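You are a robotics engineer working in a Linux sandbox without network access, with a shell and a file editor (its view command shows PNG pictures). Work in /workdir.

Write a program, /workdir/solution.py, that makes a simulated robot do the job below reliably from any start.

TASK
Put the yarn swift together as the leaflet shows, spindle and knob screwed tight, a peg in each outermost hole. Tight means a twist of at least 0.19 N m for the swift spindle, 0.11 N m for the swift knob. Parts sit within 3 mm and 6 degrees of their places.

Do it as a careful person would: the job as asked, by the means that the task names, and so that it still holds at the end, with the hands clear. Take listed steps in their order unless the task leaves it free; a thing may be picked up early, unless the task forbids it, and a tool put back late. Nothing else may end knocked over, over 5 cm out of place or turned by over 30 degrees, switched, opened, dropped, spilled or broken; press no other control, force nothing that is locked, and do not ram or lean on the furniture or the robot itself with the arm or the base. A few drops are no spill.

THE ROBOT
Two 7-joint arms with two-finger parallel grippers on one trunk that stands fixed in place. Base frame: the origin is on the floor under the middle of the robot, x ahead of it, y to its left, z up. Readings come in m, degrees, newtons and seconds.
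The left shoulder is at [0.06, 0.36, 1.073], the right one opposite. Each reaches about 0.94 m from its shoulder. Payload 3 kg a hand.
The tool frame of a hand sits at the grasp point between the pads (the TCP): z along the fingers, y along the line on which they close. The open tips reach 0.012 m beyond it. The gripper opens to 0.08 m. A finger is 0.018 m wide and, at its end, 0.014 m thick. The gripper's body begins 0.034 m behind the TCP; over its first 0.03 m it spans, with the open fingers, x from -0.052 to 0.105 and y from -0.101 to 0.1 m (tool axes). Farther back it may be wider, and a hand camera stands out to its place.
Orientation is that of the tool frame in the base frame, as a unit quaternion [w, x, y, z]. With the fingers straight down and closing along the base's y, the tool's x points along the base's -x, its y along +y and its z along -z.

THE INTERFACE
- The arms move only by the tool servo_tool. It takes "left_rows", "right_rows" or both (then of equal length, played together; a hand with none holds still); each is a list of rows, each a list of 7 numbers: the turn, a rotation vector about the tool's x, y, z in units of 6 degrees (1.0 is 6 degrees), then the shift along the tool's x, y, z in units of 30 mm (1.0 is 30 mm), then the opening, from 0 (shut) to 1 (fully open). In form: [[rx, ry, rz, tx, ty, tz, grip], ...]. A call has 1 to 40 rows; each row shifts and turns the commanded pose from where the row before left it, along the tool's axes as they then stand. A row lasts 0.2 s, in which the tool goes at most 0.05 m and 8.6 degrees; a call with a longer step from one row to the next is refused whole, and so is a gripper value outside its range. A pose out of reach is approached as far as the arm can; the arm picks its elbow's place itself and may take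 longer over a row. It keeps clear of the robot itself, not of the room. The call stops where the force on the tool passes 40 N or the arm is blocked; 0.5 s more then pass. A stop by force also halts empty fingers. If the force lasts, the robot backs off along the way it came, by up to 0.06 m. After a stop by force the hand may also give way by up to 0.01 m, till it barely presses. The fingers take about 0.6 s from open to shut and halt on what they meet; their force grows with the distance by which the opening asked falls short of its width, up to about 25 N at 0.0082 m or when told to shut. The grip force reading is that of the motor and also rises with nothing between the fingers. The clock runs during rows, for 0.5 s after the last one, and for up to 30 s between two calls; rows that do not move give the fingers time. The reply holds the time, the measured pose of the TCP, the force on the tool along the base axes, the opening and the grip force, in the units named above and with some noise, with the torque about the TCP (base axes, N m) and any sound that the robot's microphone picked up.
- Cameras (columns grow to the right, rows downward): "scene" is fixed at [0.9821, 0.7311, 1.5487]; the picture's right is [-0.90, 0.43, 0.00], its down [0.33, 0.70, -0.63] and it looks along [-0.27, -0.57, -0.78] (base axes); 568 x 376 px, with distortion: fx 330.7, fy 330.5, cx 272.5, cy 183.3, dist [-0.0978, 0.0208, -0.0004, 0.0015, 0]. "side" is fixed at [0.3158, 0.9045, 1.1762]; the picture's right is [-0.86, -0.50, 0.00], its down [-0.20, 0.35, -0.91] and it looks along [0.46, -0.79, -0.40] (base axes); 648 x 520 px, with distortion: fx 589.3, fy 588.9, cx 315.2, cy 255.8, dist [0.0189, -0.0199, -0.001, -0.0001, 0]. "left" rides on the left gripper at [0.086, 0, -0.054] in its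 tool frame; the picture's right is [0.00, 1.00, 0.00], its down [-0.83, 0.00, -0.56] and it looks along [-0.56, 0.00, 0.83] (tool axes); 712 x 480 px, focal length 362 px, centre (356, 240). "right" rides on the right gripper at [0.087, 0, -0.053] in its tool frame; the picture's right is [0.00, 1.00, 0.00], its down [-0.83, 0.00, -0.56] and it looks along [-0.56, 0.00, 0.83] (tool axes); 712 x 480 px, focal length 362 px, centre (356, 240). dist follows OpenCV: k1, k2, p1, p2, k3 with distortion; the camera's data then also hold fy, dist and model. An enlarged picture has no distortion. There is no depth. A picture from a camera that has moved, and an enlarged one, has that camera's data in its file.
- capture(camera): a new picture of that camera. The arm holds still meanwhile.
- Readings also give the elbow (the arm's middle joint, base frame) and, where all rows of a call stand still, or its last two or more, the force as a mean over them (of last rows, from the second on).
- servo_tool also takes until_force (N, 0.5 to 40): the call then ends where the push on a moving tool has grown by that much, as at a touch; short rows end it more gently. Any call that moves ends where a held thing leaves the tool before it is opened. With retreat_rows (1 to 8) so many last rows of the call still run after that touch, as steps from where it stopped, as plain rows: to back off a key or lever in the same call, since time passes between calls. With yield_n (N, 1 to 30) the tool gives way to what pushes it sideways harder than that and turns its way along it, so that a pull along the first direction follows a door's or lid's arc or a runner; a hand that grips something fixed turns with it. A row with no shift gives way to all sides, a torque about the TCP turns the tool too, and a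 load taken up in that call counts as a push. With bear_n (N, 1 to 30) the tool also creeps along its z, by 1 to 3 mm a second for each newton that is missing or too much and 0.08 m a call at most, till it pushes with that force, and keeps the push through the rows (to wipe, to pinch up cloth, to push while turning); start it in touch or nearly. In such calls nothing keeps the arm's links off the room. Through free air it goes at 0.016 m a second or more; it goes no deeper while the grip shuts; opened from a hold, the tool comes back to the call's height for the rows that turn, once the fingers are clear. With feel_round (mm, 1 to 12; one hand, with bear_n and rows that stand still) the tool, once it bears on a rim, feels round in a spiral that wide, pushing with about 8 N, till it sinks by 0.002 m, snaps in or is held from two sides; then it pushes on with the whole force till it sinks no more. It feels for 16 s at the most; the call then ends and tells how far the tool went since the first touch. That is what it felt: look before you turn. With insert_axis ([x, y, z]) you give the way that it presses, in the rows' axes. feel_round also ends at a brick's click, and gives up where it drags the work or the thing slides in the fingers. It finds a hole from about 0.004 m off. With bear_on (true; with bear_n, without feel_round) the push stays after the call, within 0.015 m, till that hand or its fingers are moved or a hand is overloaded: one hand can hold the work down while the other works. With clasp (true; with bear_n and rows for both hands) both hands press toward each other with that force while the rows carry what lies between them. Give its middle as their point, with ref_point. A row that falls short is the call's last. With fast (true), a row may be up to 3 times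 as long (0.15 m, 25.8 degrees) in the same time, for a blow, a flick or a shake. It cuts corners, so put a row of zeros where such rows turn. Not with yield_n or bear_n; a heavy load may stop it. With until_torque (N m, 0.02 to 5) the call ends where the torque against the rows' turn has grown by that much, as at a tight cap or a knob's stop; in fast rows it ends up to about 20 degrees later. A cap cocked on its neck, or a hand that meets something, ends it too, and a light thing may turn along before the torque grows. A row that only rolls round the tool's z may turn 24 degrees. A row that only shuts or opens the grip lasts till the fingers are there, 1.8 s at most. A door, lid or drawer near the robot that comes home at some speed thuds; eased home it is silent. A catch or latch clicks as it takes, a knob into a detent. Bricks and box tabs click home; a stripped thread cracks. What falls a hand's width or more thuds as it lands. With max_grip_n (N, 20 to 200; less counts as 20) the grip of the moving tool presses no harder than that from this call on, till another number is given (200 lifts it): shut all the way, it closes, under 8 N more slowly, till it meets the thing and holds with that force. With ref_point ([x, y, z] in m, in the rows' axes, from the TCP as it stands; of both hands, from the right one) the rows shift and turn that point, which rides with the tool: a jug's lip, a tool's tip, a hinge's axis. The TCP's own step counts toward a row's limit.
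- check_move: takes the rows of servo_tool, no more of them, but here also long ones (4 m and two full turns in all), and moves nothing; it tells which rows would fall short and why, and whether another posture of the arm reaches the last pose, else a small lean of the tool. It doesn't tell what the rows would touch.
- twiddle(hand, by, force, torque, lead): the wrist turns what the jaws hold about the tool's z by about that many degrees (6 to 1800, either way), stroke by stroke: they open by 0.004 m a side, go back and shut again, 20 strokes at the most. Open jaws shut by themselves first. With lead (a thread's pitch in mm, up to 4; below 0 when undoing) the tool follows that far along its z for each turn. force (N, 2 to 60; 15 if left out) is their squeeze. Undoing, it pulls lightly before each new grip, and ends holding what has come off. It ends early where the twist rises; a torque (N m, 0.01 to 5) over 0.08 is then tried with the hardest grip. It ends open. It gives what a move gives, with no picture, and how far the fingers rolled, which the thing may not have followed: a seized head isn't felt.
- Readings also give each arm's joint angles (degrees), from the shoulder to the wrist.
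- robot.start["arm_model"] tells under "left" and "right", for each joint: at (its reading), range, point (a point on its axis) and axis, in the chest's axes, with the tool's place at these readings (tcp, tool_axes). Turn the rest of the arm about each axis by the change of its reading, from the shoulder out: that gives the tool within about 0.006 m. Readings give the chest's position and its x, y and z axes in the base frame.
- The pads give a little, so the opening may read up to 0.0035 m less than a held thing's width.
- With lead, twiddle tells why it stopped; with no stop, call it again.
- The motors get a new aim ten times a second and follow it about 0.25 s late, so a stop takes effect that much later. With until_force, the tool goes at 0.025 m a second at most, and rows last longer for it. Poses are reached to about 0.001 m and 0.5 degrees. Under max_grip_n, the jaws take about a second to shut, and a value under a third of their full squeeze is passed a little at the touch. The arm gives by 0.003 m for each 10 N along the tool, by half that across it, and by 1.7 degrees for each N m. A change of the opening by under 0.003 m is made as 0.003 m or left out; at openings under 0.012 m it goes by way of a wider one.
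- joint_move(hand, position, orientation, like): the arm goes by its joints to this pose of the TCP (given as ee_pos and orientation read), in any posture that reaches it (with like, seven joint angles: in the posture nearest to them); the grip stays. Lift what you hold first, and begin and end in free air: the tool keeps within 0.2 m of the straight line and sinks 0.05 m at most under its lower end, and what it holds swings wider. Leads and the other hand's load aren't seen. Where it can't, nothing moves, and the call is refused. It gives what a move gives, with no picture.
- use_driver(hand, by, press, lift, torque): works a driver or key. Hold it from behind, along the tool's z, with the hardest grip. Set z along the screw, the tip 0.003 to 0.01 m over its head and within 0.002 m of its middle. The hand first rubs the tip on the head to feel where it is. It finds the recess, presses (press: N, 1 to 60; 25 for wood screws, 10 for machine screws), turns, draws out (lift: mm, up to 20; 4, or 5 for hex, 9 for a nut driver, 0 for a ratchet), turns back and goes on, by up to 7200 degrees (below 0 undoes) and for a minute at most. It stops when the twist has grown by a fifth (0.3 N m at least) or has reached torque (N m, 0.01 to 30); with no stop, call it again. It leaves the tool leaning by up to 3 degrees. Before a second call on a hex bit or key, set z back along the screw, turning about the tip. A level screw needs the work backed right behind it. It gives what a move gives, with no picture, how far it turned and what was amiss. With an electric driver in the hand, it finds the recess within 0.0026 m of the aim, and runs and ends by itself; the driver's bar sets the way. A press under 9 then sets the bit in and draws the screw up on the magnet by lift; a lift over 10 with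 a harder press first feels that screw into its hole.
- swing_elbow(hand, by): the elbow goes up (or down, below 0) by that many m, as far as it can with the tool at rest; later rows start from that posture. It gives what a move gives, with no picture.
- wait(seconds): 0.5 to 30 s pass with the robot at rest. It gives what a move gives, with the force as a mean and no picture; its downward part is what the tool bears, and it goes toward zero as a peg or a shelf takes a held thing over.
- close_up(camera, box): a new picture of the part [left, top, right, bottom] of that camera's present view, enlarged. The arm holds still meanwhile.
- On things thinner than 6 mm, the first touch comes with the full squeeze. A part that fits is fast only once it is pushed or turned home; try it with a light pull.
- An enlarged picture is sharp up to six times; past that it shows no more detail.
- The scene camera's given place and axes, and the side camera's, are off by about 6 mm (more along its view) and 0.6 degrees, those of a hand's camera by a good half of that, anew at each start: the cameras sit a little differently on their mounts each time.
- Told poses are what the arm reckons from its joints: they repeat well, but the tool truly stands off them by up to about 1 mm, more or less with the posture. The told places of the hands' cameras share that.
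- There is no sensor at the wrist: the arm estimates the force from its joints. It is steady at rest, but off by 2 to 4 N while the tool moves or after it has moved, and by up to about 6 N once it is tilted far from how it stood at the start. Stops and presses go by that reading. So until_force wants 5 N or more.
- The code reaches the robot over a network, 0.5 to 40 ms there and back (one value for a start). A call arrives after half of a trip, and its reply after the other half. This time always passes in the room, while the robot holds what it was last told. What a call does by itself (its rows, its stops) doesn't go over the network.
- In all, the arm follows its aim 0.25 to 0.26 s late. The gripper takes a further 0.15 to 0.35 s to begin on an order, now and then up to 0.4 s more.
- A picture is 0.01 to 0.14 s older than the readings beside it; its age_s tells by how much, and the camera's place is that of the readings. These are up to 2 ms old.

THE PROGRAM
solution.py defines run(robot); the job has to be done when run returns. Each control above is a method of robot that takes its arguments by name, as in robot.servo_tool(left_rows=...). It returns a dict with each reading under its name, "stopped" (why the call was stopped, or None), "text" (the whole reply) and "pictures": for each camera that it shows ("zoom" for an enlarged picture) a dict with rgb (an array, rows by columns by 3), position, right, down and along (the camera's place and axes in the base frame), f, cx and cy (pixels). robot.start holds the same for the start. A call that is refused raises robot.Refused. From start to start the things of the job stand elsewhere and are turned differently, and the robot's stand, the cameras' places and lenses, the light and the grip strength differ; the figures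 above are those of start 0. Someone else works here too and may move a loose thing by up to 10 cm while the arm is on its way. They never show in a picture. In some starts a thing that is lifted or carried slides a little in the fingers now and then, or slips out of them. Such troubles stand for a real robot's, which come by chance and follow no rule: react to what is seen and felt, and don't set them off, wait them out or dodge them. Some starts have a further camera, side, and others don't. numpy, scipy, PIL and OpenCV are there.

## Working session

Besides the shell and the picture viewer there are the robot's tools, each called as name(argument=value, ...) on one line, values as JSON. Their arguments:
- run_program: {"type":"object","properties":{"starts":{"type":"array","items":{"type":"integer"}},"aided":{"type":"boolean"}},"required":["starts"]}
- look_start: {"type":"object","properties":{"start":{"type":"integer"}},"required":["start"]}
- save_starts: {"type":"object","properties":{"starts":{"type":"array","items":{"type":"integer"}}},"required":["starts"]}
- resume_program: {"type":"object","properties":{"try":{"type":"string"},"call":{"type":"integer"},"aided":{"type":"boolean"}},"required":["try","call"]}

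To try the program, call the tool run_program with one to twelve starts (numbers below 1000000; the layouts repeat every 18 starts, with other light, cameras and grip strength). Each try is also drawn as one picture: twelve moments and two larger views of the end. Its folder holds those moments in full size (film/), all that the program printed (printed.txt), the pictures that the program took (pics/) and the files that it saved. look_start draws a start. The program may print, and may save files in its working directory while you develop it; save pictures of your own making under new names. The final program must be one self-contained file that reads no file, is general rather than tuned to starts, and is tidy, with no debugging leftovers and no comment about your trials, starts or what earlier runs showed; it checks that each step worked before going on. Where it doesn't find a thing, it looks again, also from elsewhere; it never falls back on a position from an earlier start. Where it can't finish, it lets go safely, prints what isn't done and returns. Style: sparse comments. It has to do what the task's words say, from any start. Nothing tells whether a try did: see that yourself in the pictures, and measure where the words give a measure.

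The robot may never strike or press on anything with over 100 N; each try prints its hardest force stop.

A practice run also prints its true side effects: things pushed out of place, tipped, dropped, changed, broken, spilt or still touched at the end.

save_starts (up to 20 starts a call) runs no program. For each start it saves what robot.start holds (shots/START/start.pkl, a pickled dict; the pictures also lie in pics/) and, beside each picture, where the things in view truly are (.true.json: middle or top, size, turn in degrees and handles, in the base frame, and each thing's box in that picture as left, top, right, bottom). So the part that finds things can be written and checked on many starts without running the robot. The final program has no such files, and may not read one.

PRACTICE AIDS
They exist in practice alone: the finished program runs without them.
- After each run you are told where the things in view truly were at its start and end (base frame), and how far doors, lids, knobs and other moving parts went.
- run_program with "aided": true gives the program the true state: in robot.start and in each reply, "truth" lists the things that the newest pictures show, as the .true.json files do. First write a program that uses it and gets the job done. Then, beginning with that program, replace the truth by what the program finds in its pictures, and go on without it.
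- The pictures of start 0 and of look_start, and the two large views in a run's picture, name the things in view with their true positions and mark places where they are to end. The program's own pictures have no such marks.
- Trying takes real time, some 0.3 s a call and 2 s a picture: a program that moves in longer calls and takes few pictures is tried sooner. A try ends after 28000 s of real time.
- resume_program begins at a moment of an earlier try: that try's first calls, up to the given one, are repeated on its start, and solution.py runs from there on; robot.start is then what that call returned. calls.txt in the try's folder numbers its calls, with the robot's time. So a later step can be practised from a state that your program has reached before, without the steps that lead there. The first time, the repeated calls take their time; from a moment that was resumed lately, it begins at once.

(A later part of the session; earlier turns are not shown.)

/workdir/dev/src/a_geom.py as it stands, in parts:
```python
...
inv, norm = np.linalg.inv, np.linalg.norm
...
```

```bash
cd /workdir; cat dev/src/c_arm.py; cat dev/wrap.py; cat dev/tr2.sh; ls runs
```

```text
# ---------------------------------------------------------------- the arms

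class Arm:
    def __init__(self, robot, side):
        self.robot, self.side = robot, side
        self.load = self.held = self.grasp = self.taken = None
        self.lens, self.white = np.eye(4), np.ones(3)
        self.shunned = []  # tool poses with which the present step has failed
        start, model = robot.start, robot.start['arm_model'][side]
        chest = pose(np.array(start['chest axes']).T, start['chest position'])
        self.at, self.limits = np.radians(model['at']), np.radians(model['range'])
        self.pivots, self.axes = carry(chest, np.array(model['point'])), unit(np.array(model['axis']) @ chest[:3, :3].T)
        self.tcp = chest @ pose(np.array(model['tool_axes']).T, model['tcp'])
        self.sign = 1 if side == 'left' else -1
        self.rest = flat(0.63, self.sign * 0.56, TOP + 0.3) @ DOWN
        self.read(start)
        self.mount = inv(self.T) @ camera_pose(start['pictures'][side])
        self.grip = min(1.0, self.opening / 0.08)

    def read(self, reply):
        w, x, y, z = reply[self.side + '_orientation']
        self.T = pose(Rotation.from_quat([x, y, z, w]).as_matrix(), reply[self.side + '_ee_pos'])
        self.opening, self.torque = reply[self.side + '_grip_width'], reply[self.side + '_moment'][2]
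        self.joints = np.radians(reply[self.side + '_joint angles'])
        if self.load:
            part, self.load.T = self.load, self.T @ self.held
            if self.opening < self.grasp.width - 4.5 * MM:
                part.T, self.load = part.lay, None
                raise Trouble(f'the {part.kind} slipped out of the fingers')
        return reply

    def mid_roll(self, T):
        """The roll about the vertical in the middle of the wrist's travel, at this place (degrees)."""
        out = T[:3, 3] - 0.2 * T[:3, 2] - self.pivots[0]
        return np.degrees(self.sign * self.limits[6].mean() + np.arctan2(out[1], out[0]))

    def angles(self, T, bias=0.0):
        """Roll about the vertical, within the wrist's travel, and the lean of the fingers (degrees)."""
        tilt, middle = swing(-Z, T[:3, 2]), self.mid_roll(T) + bias
        roll = middle + wrap(heading(inv(tilt) @ T @ DOWN) - middle)
        return np.r_[roll, Rotation.from_matrix(tilt[:3, :3]).as_rotvec(degrees=True)[:2]]

    def strain(self, poses):
        """How hard each tool pose is on the arm: 0 when easy, infinite when out of reach."""
        poses = np.asarray(poses).reshape(-1, 4, 4)
        n, strain = len(poses), np.full(len(poses), np.inf)
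        out = poses[:, :3, 3] - 0.21 * poses[:, :3, 2] - self.pivots[0]
        near = norm(out, axis=1) < 0.81
        if not near.any():
            return strain
        poses, out, n = poses[near], out[near], near.sum()
        azimuth = np.arctan2(out[:, 1], out[:, 0])
        x = poses[:, :3, 0] - (poses[:, 2, 0] / (poses[:, 2, 2] - 1.001))[:, None] * (poses[:, :3, 2] - Z)
        middle = self.limits[6].mean()
        easy = np.tile(np.radians([0.0, 30, 0, 100, 0, 50, 0]), (n, 1))
        easy[:, 0] = -self.sign * azimuth
        easy[:, 6] = middle + wrap(self.sign * (np.arctan2(-x[:, 1], -x[:, 0]) - azimuth) - middle, 2 * np.pi)
        lo, hi = self.limits[:, 0] + np.radians([5, 5, 5, 24, 5, 7, 5]), self.limits[:, 1] - np.radians(5)
        q = np.clip(easy, lo, hi)
        skews = np.cross(np.eye(3), self.axes[:, None])
        for i in range(22):
            R, t, J = np.tile(np.eye(3), (n, 1, 1)), np.zeros((n, 3)), np.zeros((n, 6, 7))
            for j, (K, pivot, axis) in enumerate(zip(skews, self.pivots, self.axes)):
                J[:, :3, j], J[:, 3:, j] = R @ pivot + t, R @ axis
                a = (q[:, j] - self.at[j])[:, None, None]
                R = R @ (np.eye(3) + np.sin(a) * K + (1 - np.cos(a)) * (K @ K))
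                t = J[:, :3, j] - R @ pivot
            p = R @ self.tcp[:3, 3] + t
            J[:, :3] = np.cross(J[:, 3:], p[:, :, None] - J[:, :3], axis=1)
            J[:, 3:] *= 0.25
            miss = Rotation.from_matrix(poses[:, :3, :3] @ (R @ self.tcp[:3, :3]).transpose(0, 2, 1)).as_rotvec()
            miss = np.hstack([poses[:, :3, 3] - p, 0.25 * miss])
            pull = 0.2 * (easy - q) * [1, 1, 1, 0, 1, 1, 0] * (i < 14)
            free = miss[..., None] - J @ pull[..., None]
            step = (J.transpose(0, 2, 1) @ np.linalg.solve(J @ J.transpose(0, 2, 1) + 3e-4 * np.eye(6), free))[..., 0]
            q = np.clip(q + np.clip(step + pull, -0.4, 0.4), lo, hi)
        slack = np.degrees(np.minimum(q - lo, hi - q))
        cost = 3 * sum(np.maximum(0, 1 - slack / wanted) ** 2 for wanted in ([20, 20, 20, 30, 20, 20, 15], 4)).sum(1)
        cost += 3 * np.maximum(0, 1 - np.degrees(q[:, 5]) / 20) ** 2  # a straight wrist can't turn every way
        strain[near] = np.where(norm(miss, axis=1) < MM, cost, np.inf)
        return strain

    def path(self, a, b, stride=0.04, degrees=8.0):
        """Poses from a to b on a straight line, rolling the way that the wrist can."""
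        wound = self.sign * np.degrees(self.joints[6] - self.limits[6].mean())
        first, last = self.angles(a, wound / 2), self.angles(b)
        if Rotation.from_matrix((inv(a) @ b)[:3, :3]).magnitude() < 0.4:
            last[0] = first[0] + wrap(last[0] - first[0])
        change = last - first
        n = int(np.ceil(max(1, norm(b[:3, 3] - a[:3, 3]) / stride, (abs(change[0]) + norm(change[1:])) / degrees)))
        poses = []
        for t in np.arange(1, n + 1) / n:
            roll, *tilt = first + t * change
            place = a[:3, 3] + t * (b[:3, 3] - a[:3, 3])
            poses.append(twist(np.r_[place, np.radians(tilt), 0]) @ turn(Z, roll) @ DOWN)
        return poses

    def row(self, step=np.eye(4)):
        rotation = Rotation.from_matrix(step[:3, :3]).as_rotvec(degrees=True)
        return [float(v) for v in (*rotation / 6, *step[:3, 3] / 0.03, self.grip)]

    def play(self, rows, **options):
        """Plays the rows and returns why they stopped, if they did."""
        for i in range(0, len(rows), 40):
            stopped = self.read(self.robot.servo_tool(**{self.side + '_rows': rows[i:i + 40]}, **options))['stopped']
            if stopped:
                return stopped
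        return None

    def follow(self, poses, rest=0, **options):
        steps = [inv(a) @ b for a, b in zip([self.T] + poses, poses)]
        return self.play([self.row(step) for step in steps] + [self.row()] * rest, **options)

    def go(self, goal, stride=0.04, degrees=8.0, rest=0, **options):
        return self.follow(self.path(self.T, goal, stride, degrees), rest, **options)

    def off(self, goal):
        """Distance to a pose, with a degree counted as a millimetre."""
        return max(norm(goal[:3, 3] - self.T[:3, 3]),
                   np.degrees(Rotation.from_matrix((inv(goal) @ self.T)[:3, :3]).magnitude()) * MM)

    def settle(self, goal, within=0.6 * MM):
        for _ in range(3):
            if self.off(goal) < within or self.go(goal, 0.02, rest=1):
                break

    def lift_elbow(self):
        if abs(np.sin(self.joints[1]) * np.sin(self.joints[2])) > 0.35:
            self.read(self.robot.swing_elbow(hand=self.side, by=0.2))

    def unwind(self):
        """Goes to the place of rest by the joints, into the plain posture."""
        self.read(self.robot.joint_move(hand=self.side, position=self.rest[:3, 3].tolist(), orientation=[0, 0, 1, 0],
                                        like=[-20, 12, 0, 110, 0, 60, -20]))

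    def rise(self, height):
        return self.go(shift(z=height) @ self.T, 0.015)

    def roll(self, degrees):
        n = int(abs(degrees) / 20) + 1
        self.play([self.row(turn(Z, -degrees / n))] * n)

    def jaws(self, opening):
        self.grip = float(np.clip(opening / 0.08, 0, 1))
        self.play([self.row()] * 2)

    def clamp(self, width):
        self.jaws(0)
        if not -3.5 * MM < self.opening - width < 1.5 * MM:
            raise Trouble('the fingers did not close on the part')

    def release(self, opening):
        self.load = None
        self.jaws(opening)

    def look(self, *details):
        """A picture, followed by an enlargement for each set of points."""
        self.play([self.row()])
        views = [View(self.robot.capture(camera=self.side)['pictures'][self.side], self)]
        for points in details:
            pixels, size = views[0].project(points)[0], views[0].size
            lo, hi = np.clip(pixels.min(0) - 20, 0, size), np.clip(pixels.max(0) + 20, 0, size)
            half = size * np.clip(((hi - lo) / size).max(), 0.25, 0.6) / 2
            middle = np.clip((lo + hi) / 2, half, size - half)
            box = [int(v) for v in (*middle - half, *middle + half)]
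            views.append(View(self.robot.close_up(camera=self.side, box=box)['pictures']['zoom'], self))
        return views

# ======== development wrapper ========
import time as _time, pickle as _pickle, traceback as _tb, sys as _sys
np.set_printoptions(precision=1, suppress=True, linewidth=200)
_F = open('trace.txt', 'w')
def _log(*a): print(*a, file=_F, flush=True)
_NAMES = {'cross foot': 'foot', 'swift spindle': 'spindle', 'spacer ring': 'ring', 'swift knob': 'knob', 'swift base': 'base', 'yarn peg': 'peg'}
class Logged:
    def __init__(s, robot):
        s.r, s.start, s.Refused, s.n, s.t, s.truth, s.npic = robot, robot.start, robot.Refused, 0, 0, [], 0
        s.rec = open('replies.pkl', 'wb'); _pickle.dump(robot.start, s.rec)
    def __getattr__(s, name):
        def call(**kw):
            r = getattr(s.r, name)(**kw); s.n += 1
            if r.get('truth'): s.truth = r['truth']
            slim = dict(r); slim['pictures'] = {k: {**p, 'rgb': cv2.imencode('.png', np.asarray(p['rgb'], np.uint8))[1]} for k, p in (r.get('pictures') or {}).items()}
            _pickle.dump((name, kw, slim), s.rec); s.rec.flush()
            o = f'   {s.n} {name[:7]}'; s.npic += len(slim['pictures'])
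            for side in ('left', 'right'):
                if (side + '_rows' in kw or kw.get('hand') == side) and side + '_ee_pos' in r:
                    s.t = r['t']
                    o += f" {side[0].upper()}{len(kw.get(side + '_rows', []))} p{np.round(np.array(r[side + '_ee_pos']) * 1000, 1).tolist()} F{r[side + '_wrist_force']} M{r[side + '_moment']} w{r[side + '_grip_width'] * 1000:.1f}/{r[side + '_finger_force']} q{[round(v) for v in r[side + '_joint angles']]} t{r['t']}"
            o += ' ' + ' '.join(f'{k}={v}' for k, v in kw.items() if not k.endswith('_rows'))
            tail = [l for l in r['text'].split('\n') if not l.startswith(('t:', 'left_', 'right_', 'chest')) and 'stops so far' not in l and 'joints allow' not in l]
            if name not in ('capture', 'close_up'): o += ' | ' + ' | '.join(tail)
            else: o += f' pic#{s.npic}'
            _log(o.replace(', ', ','))
            return r
        return call
_R = None
def _err(part):
    if part is None or part.T is None: return 'none'
    c = [np.array(t['centre']) for t in _R.truth if _NAMES.get(t['name'], t['name']) == part.kind]
    o = f'{part.kind}{part.p * 1000} h{heading(part.T):.1f} l{lean(part.T):.1f}'
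    return o + (f' err{(part.p - min(c, key=lambda q: norm(q - part.p))) * 1000}' if c else '')
def _show(v):
    if isinstance(v, Part): return _err(v)
    if isinstance(v, Arm): return v.side + (f'<{_err(v.load)}>' if v.load else '')
    if isinstance(v, Move): return f"{v.arm.side} c{v.cost:.1f} grip{v.grip.T[:3, 3] * 1000} t{v.grip.tilt} roll{v.arm.angles(v.pick)[0]:.0f} seat={v.seat}"
    if isinstance(v, (float, np.floating)): return f'{v:.4g}'
    if isinstance(v, tuple): return '(' + ' '.join(map(_show, v)) + ')'
    if isinstance(v, Scene): return _err(v.base) + (f' spin{v.spin():.1f}' if v.base.T is not None else '')
    if isinstance(v, (str, int, bool)): return str(v)
    return ''
def _trace(owner, name, enter=False, extra=None):
    f = getattr(owner, name) if owner else globals()[name]
    def g(*a, **k):
        t0 = _time.process_time()
        if enter: _log(f'>> {name} [{_R.n} t{_R.t}]', *map(_show, a))
        try: r = f(*a, **k)
        except Trouble as e:
            _log(f'!! {name}: {e}'); raise
        if not enter: _log(f'== {name}', *map(_show, a), '->', _show(r), extra(*a) if extra else '', f'cpu{_time.process_time() - t0:.1f}')
        return r
    if owner: setattr(owner, name, g)
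    else: globals()[name] = g
for _n in ('survey', 'step', 'fetch', 'lay_down', 'put_back', 'hand_over', 'mate', 'screw', 'tighten', 'shove', 'rake', 'make_room', 'finish', 'let_go'):
    if hasattr(Job, _n): _trace(Job, _n, True)
for _n in ('route', 'gauge', 'hindrance', 'twist_on'): _trace(Job, _n)
for _n in ('refit', 'find'): _trace(Scene, _n)
_trace(Scene, 'refit_load', extra=lambda s, a, v: f'held{(a.held @ a.grasp.T)[:3, 3] * 1000}{Rotation.from_matrix((a.held @ a.grasp.T)[:3, :3]).as_rotvec(degrees=True)}')
_trace(None, 'calibrate')
def _in_survey():
    f = _sys._getframe(1)
    while f:
        if f.f_code.co_name in ('find_bar', 'find_small', 'find'): return True
        f = f.f_back
    return False
_locate = locate
def locate(part, views, others, reach=6):
    r = _locate(part, views, others, reach)
    if not _in_survey(): _log('== locate', _err(part), f'{r:.2f}')
    return r
_S = open('snaps.pkl', 'wb'); _J = []
_vinit = View.__init__
def _vi(s, picture, arm):
    _vinit(s, picture, arm); s.no = _R.n
View.__init__ = _vi
_jinit = Job.__init__
def _ji(s, robot):
    _J.append(s); _jinit(s, robot)
Job.__init__ = _ji
def _snap(name, views, part=None, arm=None):
    sc = _J[0].scene; allp = [sc.board, sc.rack, *sc.stand, *sc.rotor, *sc.loose]
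    _pickle.dump(dict(name=name, n=_R.n, truth=_R.truth, views=[(v.no, v.arm.side, v.arm.lens, v.arm.white, v.arm.mount, v.opening, v.fix) for v in views],
        parts=[(p.kind, p.T) for p in allp], ns=len(sc.stand), nr=len(sc.rotor), part=allp.index(part) if part in allp else None,
        arm=arm and (arm.side, arm.T, arm.held, arm.grasp and dict(arm.grasp.__dict__))), _S); _S.flush()
def _snapper(owner, name, pick):
    f = getattr(owner, name) if owner else globals()[name]
    def g(*a, **k):
        if not _in_survey(): _snap(name, *pick(*a))
        return f(*a, **k)
    if owner: setattr(owner, name, g)
    else: globals()[name] = g
_snapper(Scene, 'refit_load', lambda s, a, v, *r: (v, a.load, a))
_snapper(Scene, 'refit', lambda s, v, *r: (v,))
_snapper(Scene, 'take_in', lambda s, v, *r: (v,))
_snapper(None, 'locate', lambda p, v, *r: (v, p))
_run = run
def run(robot):
    global _R
    _R = Logged(robot); t0 = _time.time()
    try: _run(_R)
    except Exception:
        _log(_tb.format_exc()); print(_tb.format_exc()[-900:])
    print(f'calls {_R.n} pics {_R.npic} sim {_R.t} real {_time.time() - t0:.0f} cpu {_time.process_time():.0f}')
# like tr.sh but drops locate lines inside surveys
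sh /workdir/dev/tr.sh "$@" | awk '/^>> survey/{s=1} /^>> (step|finish|let_go)/{s=0} !(s && /^== locate/)'
002_start0
003_start0
004_start0
005_start0
006_start0
007_start0
008_start0
009_start0
010_start0
011_start0
012_start0
013_start0
014_start0
015_start0
016_start0
017_start0
018_start0
019_start0
020_start2
020_start5
020_start9
021_start2
022_start16
023_start12
023_start15
023_start6
024_start0
024_start16
024_start7
025_start0
025_start11
025_start16
025_start7
026_start2
027_start0
027_start11
027_start12
027_start16
027_start2
027_start7
028_start11
028_start19
028_start21
028_start22
028_start27
028_start7
029_start23
029_start24
029_start26
029_start28
029_start31
029_start32
029_start33
029_start35
030_start36
030_start37
030_start39
030_start40
030_start41
030_start44
030_start46
030_start49
031_start5
032_start36
033_start36
034_start20
034_start39
034_start41
034_start43
034_start45
034_start47
034_start48
034_start52
035_start54
035_start55
035_start57
035_start58
035_start60
035_start62
035_start64
035_start67
035_start68
035_start69
035_start71
035_start74
```

```bash
cd /workdir; cat > dev/pegs2.py <<'E'
import sys,pickle,glob,os,numpy as np
def load_all(path):
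    out=[]; f=open(path,'rb')
    while True:
        try: out.append(pickle.load(f))
        except EOFError: return out
np.set_printoptions(precision=1,suppress=True,linewidth=200)
for run in sys.argv[1:]:
    R=load_all(f'{run}/replies.pkl')
    prev=None
    print(run)
    for n,r in enumerate(R):
        if n==0 or not r[2].get('truth') or r[0] not in('capture',): continue
        t=r[2]['truth']
        pegs=[x for x in t if x['name']=='yarn peg' and x['centre'][2]>0.825 and x['centre'][2]<0.84]
        if not pegs: continue
        arms={x['name']:x for x in t if 'arm' in x['name']}
        o=[]
        for p in pegs:
            c=np.array(p['centre']); best=None
            for k,a in arms.items():
                yaw=np.radians(a.get('turn',a.get('yaw',0)))
                for s in(-1,1):
                    h=np.array(a['centre'])+s*0.16*np.array([np.cos(yaw),np.sin(yaw),0])
                    d=c-h
                    if best is None or np.linalg.norm(d[:2])<np.linalg.norm(best[1][:2]): best=(k,d)
            o.append(f"{c*1000} t{p.get('tilt')} {best[0][0] if best else ''}{best[1]*1000 if best else ''}")
        print(n,' | '.join(o))
E
python3 - <<'E'
import pickle
f=open('/workdir/runs/034_start48/replies.pkl','rb')
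R=[]
while True:
    try: R.append(pickle.load(f))
    except EOFError: break
T=[r[2]['truth'] for r in R[1:] if r[2].get('truth')]
for x in T[-3]: print(x)
E
python3 dev/pegs2.py runs/034_start48 runs/035_start68; cat runs/034_start48/printed.txt; ls runs/034_start48
```

```text
{'name': 'cross foot', 'centre': [0.752, 0.172, 0.74], 'size': [0.26, 0.04, 0.022], 'yaw': -1.0, 'tilt': 0, 'foot_top_z': [0.729, 0.751]}
{'name': 'spacer ring', 'centre': [0.752, 0.172, 0.775], 'size': [0.036, 0.036, 0.02], 'yaw': 77.0, 'tilt': 0, 'foot_top_z': [0.765, 0.785]}
{'name': 'lower arm', 'centre': [0.752, 0.172, 0.794], 'size': [0.36, 0.032, 0.018], 'yaw': 87.0, 'tilt': 0, 'foot_top_z': [0.785, 0.803]}
{'name': 'upper arm', 'centre': [0.752, 0.172, 0.794], 'size': [0.36, 0.032, 0.018], 'yaw': 178.0, 'tilt': 0, 'foot_top_z': [0.784, 0.804]}
{'name': 'yarn peg', 'centre': [0.762, 0.332, 0.835], 'size': [0.02, 0.02, 0.09], 'yaw': 88.0, 'tilt': 0, 'foot_top_z': [0.79, 0.88]}
{'name': 'yarn peg', 'centre': [0.916, 0.163, 0.834], 'size': [0.02, 0.02, 0.09], 'yaw': 161.0, 'tilt': 8, 'foot_top_z': [0.788, 0.88]}
{'name': 'yarn peg', 'centre': [0.744, 0.012, 0.835], 'size': [0.02, 0.02, 0.09], 'yaw': 65.0, 'tilt': 0, 'foot_top_z': [0.79, 0.88]}
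{'name': 'yarn peg', 'centre': [0.593, 0.177, 0.836], 'size': [0.02, 0.02, 0.09], 'yaw': -21.0, 'tilt': 0, 'foot_top_z': [0.791, 0.881]}
{'name': 'swift spindle', 'centre': [0.752, 0.172, 0.773], 'size': [0.026, 0.026, 0.077], 'yaw': 30.0, 'tilt': 0, 'foot_top_z': [0.734, 0.811]}
{'name': 'swift knob', 'centre': [0.752, 0.172, 0.815], 'size': [0.03, 0.03, 0.022], 'yaw': -34.0, 'tilt': 0, 'foot_top_z': [0.804, 0.826]}
{'name': 'napkin', 'centre': [0.854, 0.655, 0.739], 'corners': [[0.782, 0.582, 0.725], [0.928, 0.57, 0.736], [0.922, 0.715, 0.725], [0.776, 0.746, 0.725]], 'top_z': 0.765, 'own_corners': [[0.776, 0.746, 0.725], [0.782, 0.582, 0.725], [0.928, 0.57, 0.736], [0.922, 0.715, 0.725]], 'lies_open': 0.35}
{'name': 'white bin', 'centre': [0.852, 0.655, 0.74], 'size': [0.19, 0.16, 0.04], 'yaw': -90.0, 'tilt': 0, 'foot_top_z': [0.72, 0.76]}
{'name': 'shipping carton back bottom flap', 'centre': [0.874, -0.272, 0.659], 'handles': [[0.846, -0.304, 0.659]], 'moves': 'turns', 'axis': [0.0, -1.0, 0.0], 'pivot': [0.909, -0.272, 0.659], 'now': 0.0, 'shut_open': [90.0, 0.0]}
{'name': 'swift board', 'centre': [0.755, 0.168, 0.73], 'size': [0.74, 0.39, 0.021], 'yaw': -90.0, 'tilt': 0, 'foot_top_z': [0.72, 0.741]}
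{'name': 'swift base', 'centre': [0.752, 0.172, 0.74], 'size': [0.26, 0.04, 0.022], 'yaw': -91.0, 'tilt': 0, 'foot_top_z': [0.729, 0.751]}
{'name': 'shipping carton right bottom flap', 'centre': [0.878, -0.302, 0.652], 'handles': [[0.85, -0.28, 0.651]], 'moves': 'turns', 'axis': [0.0, 1.0, -0.03], 'pivot': [0.913, -0.302, 0.652], 'now': -0.0, 'shut_open': [90.0, 0.0]}
runs/034_start48
504 [736.  13. 835.] t1 l[-2.1  0.4 41. ]
509 [737.  12. 835.] t0 l[-1.1 -0.6 41. ]
513 [737.  12. 835.] t0 l[-1.1 -0.6 41. ]
521 [737.  12. 835.] t0 l[-1.1 -0.6 41. ]
526 [737.  12. 835.] t0 l[-1.1 -0.6 41. ]
532 [737.  12. 835.] t0 l[-1.1 -0.6 41. ] | [591. 186. 834.] t1 u[-1.6  0.1 40. ]
537 [737.  12. 835.] t0 l[-1.1 -0.6 41. ] | [592. 187. 834.] t0 u[-0.6  1.1 40. ]
542 [737.  12. 835.] t0 l[-1.1 -0.6 41. ] | [592. 187. 834.] t0 u[-0.6  1.1 40. ]
551 [910. 148. 835.] t0 l[ 0.6 -1.7 41. ] | [731.  12. 834.] t0 u[-0.5 -1.2 40. ]
556 [910. 148. 835.] t0 l[ 0.6 -1.7 41. ] | [731.  12. 834.] t0 u[-0.5 -1.2 40. ]
564 [910. 148. 835.] t0 l[ 0.6 -1.7 41. ] | [731.  12. 834.] t0 u[-0.5 -1.2 40. ]
569 [910. 148. 835.] t0 l[ 0.6 -1.7 41. ] | [731.  12. 834.] t0 u[-0.5 -1.2 40. ]
576 [910. 149. 835.] t0 l[ 0.6 -0.7 41. ] | [731.  12. 834.] t0 u[-0.5 -1.2 40. ] | [593. 194. 836.] t1 l[ 0.4 -0.3 42. ]
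581 [910. 149. 835.] t0 l[ 0.6 -0.7 41. ] | [731.  12. 834.] t0 u[-0.5 -1.2 40. ] | [593. 195. 835.] t0 l[ 0.4  0.7 41. ]
587 [910. 149. 835.] t0 l[ 0.6 -0.7 41. ] | [731.  12. 834.] t0 u[-0.5 -1.2 40. ] | [593. 195. 835.] t0 l[ 0.4  0.7 41. ]
596 [779. 330. 835.] t0 l[ 2. -0. 41.] | [910. 141. 834.] t0 u[ 0.9 -0.5 40. ] | [726.  13. 835.] t0 l[-1. -1. 41.]
600 [779. 330. 835.] t0 l[ 2. -0. 41.] | [910. 141. 834.] t0 u[ 0.9 -0.5 40. ] | [726.  13. 835.] t0 l[-1. -1. 41.]
608 [779. 330. 835.] t0 l[ 2. -0. 41.] | [910. 141. 834.] t0 u[ 0.9 -0.5 40. ] | [726.  13. 835.] t0 l[-1. -1. 41.]
613 [779. 330. 835.] t0 l[ 2. -0. 41.] | [910. 141. 834.] t0 u[ 0.9 -0.5 40. ] | [726.  13. 835.] t0 l[-1. -1. 41.]
621 [780. 330. 835.] t0 l[ 0.2  0.4 41. ] | [914. 144. 834.] t6 u[ 4.4 -0.2 40. ] | [725.  14. 835.] t0 l[ 0.8 -0.4 41. ] | [595. 199. 836.] t1 u[ 0.6 -0.8 42. ]
626 [780. 330. 835.] t0 l[ 0.2  0.4 41. ] | [914. 144. 834.] t6 u[ 4.4 -0.2 40. ] | [725.  14. 835.] t0 l[ 0.8 -0.4 41. ] | [595. 200. 836.] t0 u[ 0.6  0.2 42. ]
631 [780. 330. 835.] t0 l[ 0.2  0.4 41. ] | [914. 144. 834.] t6 u[ 4.4 -0.2 40. ] | [725.  14. 835.] t0 l[ 0.8 -0.4 41. ] | [595. 200. 836.] t0 u[ 0.6  0.2 42. ]
640 [764. 332. 835.] t0 l[ 0.8  0.4 41. ] | [916. 161. 834.] t8 u[ 4.2 -2.6 40. ] | [742.  12. 835.] t0 l[ 1.2 -0.4 41. ] | [593. 179. 836.] t0 u[ 0.8 -1.4 42. ]
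643 [764. 332. 835.] t0 l[ 0.8  0.4 41. ] | [916. 161. 834.] t8 u[ 4.2 -2.6 40. ] | [742.  12. 835.] t0 l[ 1.2 -0.4 41. ] | [593. 179. 836.] t0 u[ 0.8 -1.4 42. ]
652 [762. 332. 835.] t0 l[-1.2  0.4 41. ] | [916. 162. 834.] t8 u[ 4.1 -4.4 40. ] | [743.  12. 835.] t0 l[ 2.2 -0.4 41. ] | [593. 178. 836.] t0 u[ 0.9  0.4 42. ]
655 [762. 332. 835.] t0 l[-1.2  0.4 41. ] | [916. 162. 834.] t8 u[ 4.1 -4.4 40. ] | [743.  12. 835.] t0 l[ 2.2 -0.4 41. ] | [593. 178. 836.] t0 u[ 0.9  0.4 42. ]
664 [762. 332. 835.] t0 l[ 1.6  0.2 41. ] | [916. 163. 834.] t8 u[ 4.1 -3.4 40. ] | [744.  12. 835.] t0 l[ 0.4 -0.2 41. ] | [593. 177. 836.] t0 u[ 0.9 -0.6 42. ]
668 [762. 332. 835.] t0 l[ 1.6  0.2 41. ] | [916. 163. 834.] t8 u[ 4.1 -3.4 40. ] | [744.  12. 835.] t0 l[ 0.4 -0.2 41. ] | [593. 177. 836.] t0 u[ 0.9 -0.6 42. ]
672 [762. 332. 835.] t0 l[ 1.6  0.2 41. ] | [916. 163. 834.] t8 u[ 4.1 -3.4 40. ] | [744.  12. 835.] t0 l[ 0.4 -0.2 41. ] | [593. 177. 836.] t0 u[ 0.9 -0.6 42. ]
678 [762. 332. 835.] t0 l[ 1.6  0.2 41. ] | [916. 163. 834.] t8 u[ 4.1 -3.4 40. ] | [744.  12. 835.] t0 l[ 0.4 -0.2 41. ] | [593. 177. 836.] t0 u[ 0.9 -0.6 42. ]
682 [762. 332. 835.] t0 l[ 1.6  0.2 41. ] | [916. 163. 834.] t8 u[ 4.1 -3.4 40. ] | [744.  12. 835.] t0 l[ 0.4 -0.2 41. ] | [593. 177. 836.] t0 u[ 0.9 -0.6 42. ]
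runs/035_start68
450 [704.  10. 835.] t1 l[-0.2  0.  41. ]
455 [705.  10. 835.] t0 l[ 0.8  0.  41. ]
459 [705.  10. 835.] t0 l[ 0.8  0.  41. ]
467 [705.  10. 835.] t0 l[ 0.8  0.  41. ]
472 [705.  10. 835.] t0 l[ 0.8  0.  41. ]
479 [705.  10. 834.] t0 l[ 0.8  0.  40. ] | [597. 208. 835.] t1 u[-0.2  0.9 41. ]
484 [705.  10. 835.] t0 l[ 0.8  0.  41. ] | [598. 208. 836.] t0 u[ 0.8  0.9 42. ]
490 [705.  10. 835.] t0 l[ 0.8  0.  41. ] | [598. 208. 836.] t0 u[ 0.8  0.9 42. ]
499 [903. 117. 835.] t0 l[-0.   0.8 41. ] | [708.   9. 836.] t0 u[-0.6  0.5 42. ]
503 [903. 117. 835.] t0 l[-0.   0.8 41. ] | [708.   9. 836.] t0 u[-0.6  0.5 42. ]
511 [903. 117. 835.] t0 l[-0.   0.8 41. ] | [708.   9. 836.] t0 u[-0.6  0.5 42. ]
516 [903. 117. 835.] t0 l[-0.   0.8 41. ] | [708.   9. 836.] t0 u[-0.6  0.5 42. ]
522 [904. 118. 835.] t0 l[ 0.2 -0.9 41. ] | [708.   9. 836.] t0 u[-0.6  0.5 42. ] | [597. 208. 835.] t0 l[ 0.8  0.9 41. ]
527 [904. 118. 835.] t0 l[ 0.2 -0.9 41. ] | [708.   9. 836.] t0 u[-0.6  0.5 42. ] | [597. 208. 835.] t0 l[ 0.8  0.9 41. ]
534 [904. 118. 835.] t0 l[ 0.2 -0.9 41. ] | [708.   9. 836.] t0 u[-0.6  0.5 42. ] | [597. 208. 835.] t0 l[ 0.8  0.9 41. ]
543 [794. 317. 835.] t0 l[-0.1  0.2 41. ] | [905. 119. 836.] t6 u[ 2.   2.8 42. ] | [707.   9. 835.] t0 l[ 1.1 -0.2 41. ]
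548 [794. 317. 835.] t0 l[-0.1  0.2 41. ] | [905. 119. 836.] t6 u[ 2.   2.8 42. ] | [707.   9. 835.] t0 l[ 1.1 -0.2 41. ]
556 [794. 317. 835.] t0 l[-0.1  0.2 41. ] | [905. 119. 836.] t6 u[ 2.   2.8 42. ] | [707.   9. 835.] t0 l[ 1.1 -0.2 41. ]
561 [794. 317. 835.] t0 l[-0.1  0.2 41. ] | [905. 119. 836.] t6 u[ 2.   2.8 42. ] | [707.   9. 835.] t0 l[ 1.1 -0.2 41. ]
569 [795. 317. 835.] t2 l[-1.8  1.  41. ] | [704.  10. 835.] t1 l[ 0.8  0.  41. ] | [596. 208. 836.] t0 u[-1.  -1.8 41. ]
574 [794. 317. 835.] t0 l[-0.1  0.2 41. ] | [901. 125. 836.] t8 u[-2.8  6.1 42. ] | [707.   9. 835.] t0 l[ 1.1 -0.2 41. ]
579 [794. 317. 835.] t0 l[-0.1  0.2 41. ] | [901. 125. 836.] t8 u[-2.8  6.1 42. ] | [707.   9. 835.] t0 l[ 1.1 -0.2 41. ]
587 [792. 318. 835.] t0 l[ 0.6  0.5 41. ] | [902. 127. 836.] t8 u[-2.5  5.4 42. ] | [708.   9. 835.] t0 l[-0.6  0.5 41. ] | [594. 205. 834.] t1 u[-1.5  0.6 40. ]
592 [792. 318. 835.] t0 l[ 0.6  0.5 41. ] | [902. 127. 836.] t8 u[-2.5  5.4 42. ] | [708.   9. 835.] t0 l[-0.6  0.5 41. ] | [595. 205. 834.] t0 u[-0.5  0.6 40. ]
599 [792. 318. 835.] t0 l[ 0.6  0.5 41. ] | [902. 127. 836.] t8 u[-2.5  5.4 42. ] | [708.   9. 835.] t0 l[-0.6  0.5 41. ] | [595. 205. 834.] t0 u[-0.5  0.6 40. ]
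603 [792. 318. 835.] t0 l[ 0.6  0.5 41. ] | [902. 127. 836.] t8 u[-2.5  5.4 42. ] | [708.   9. 835.] t0 l[-0.6  0.5 41. ] | [595. 205. 834.] t0 u[-0.5  0.6 40. ]
609 [792. 318. 835.] t0 l[ 0.6  0.5 41. ] | [902. 127. 836.] t8 u[-2.5  5.4 42. ] | [708.   9. 835.] t0 l[-0.6  0.5 41. ] | [595. 205. 834.] t0 u[-0.5  0.6 40. ]
613 [792. 318. 835.] t0 l[ 0.6  0.5 41. ] | [902. 127. 836.] t8 u[-2.5  5.4 42. ] | [708.   9. 835.] t0 l[-0.6  0.5 41. ] | [595. 205. 834.] t0 u[-0.5  0.6 40. ]
calls 683 pics 156 sim 1107.1 real 2057 cpu 165
calls.txt
film
film.png
pics
printed.txt
replies.pkl
snaps.pkl
solution.py
trace.txt
```

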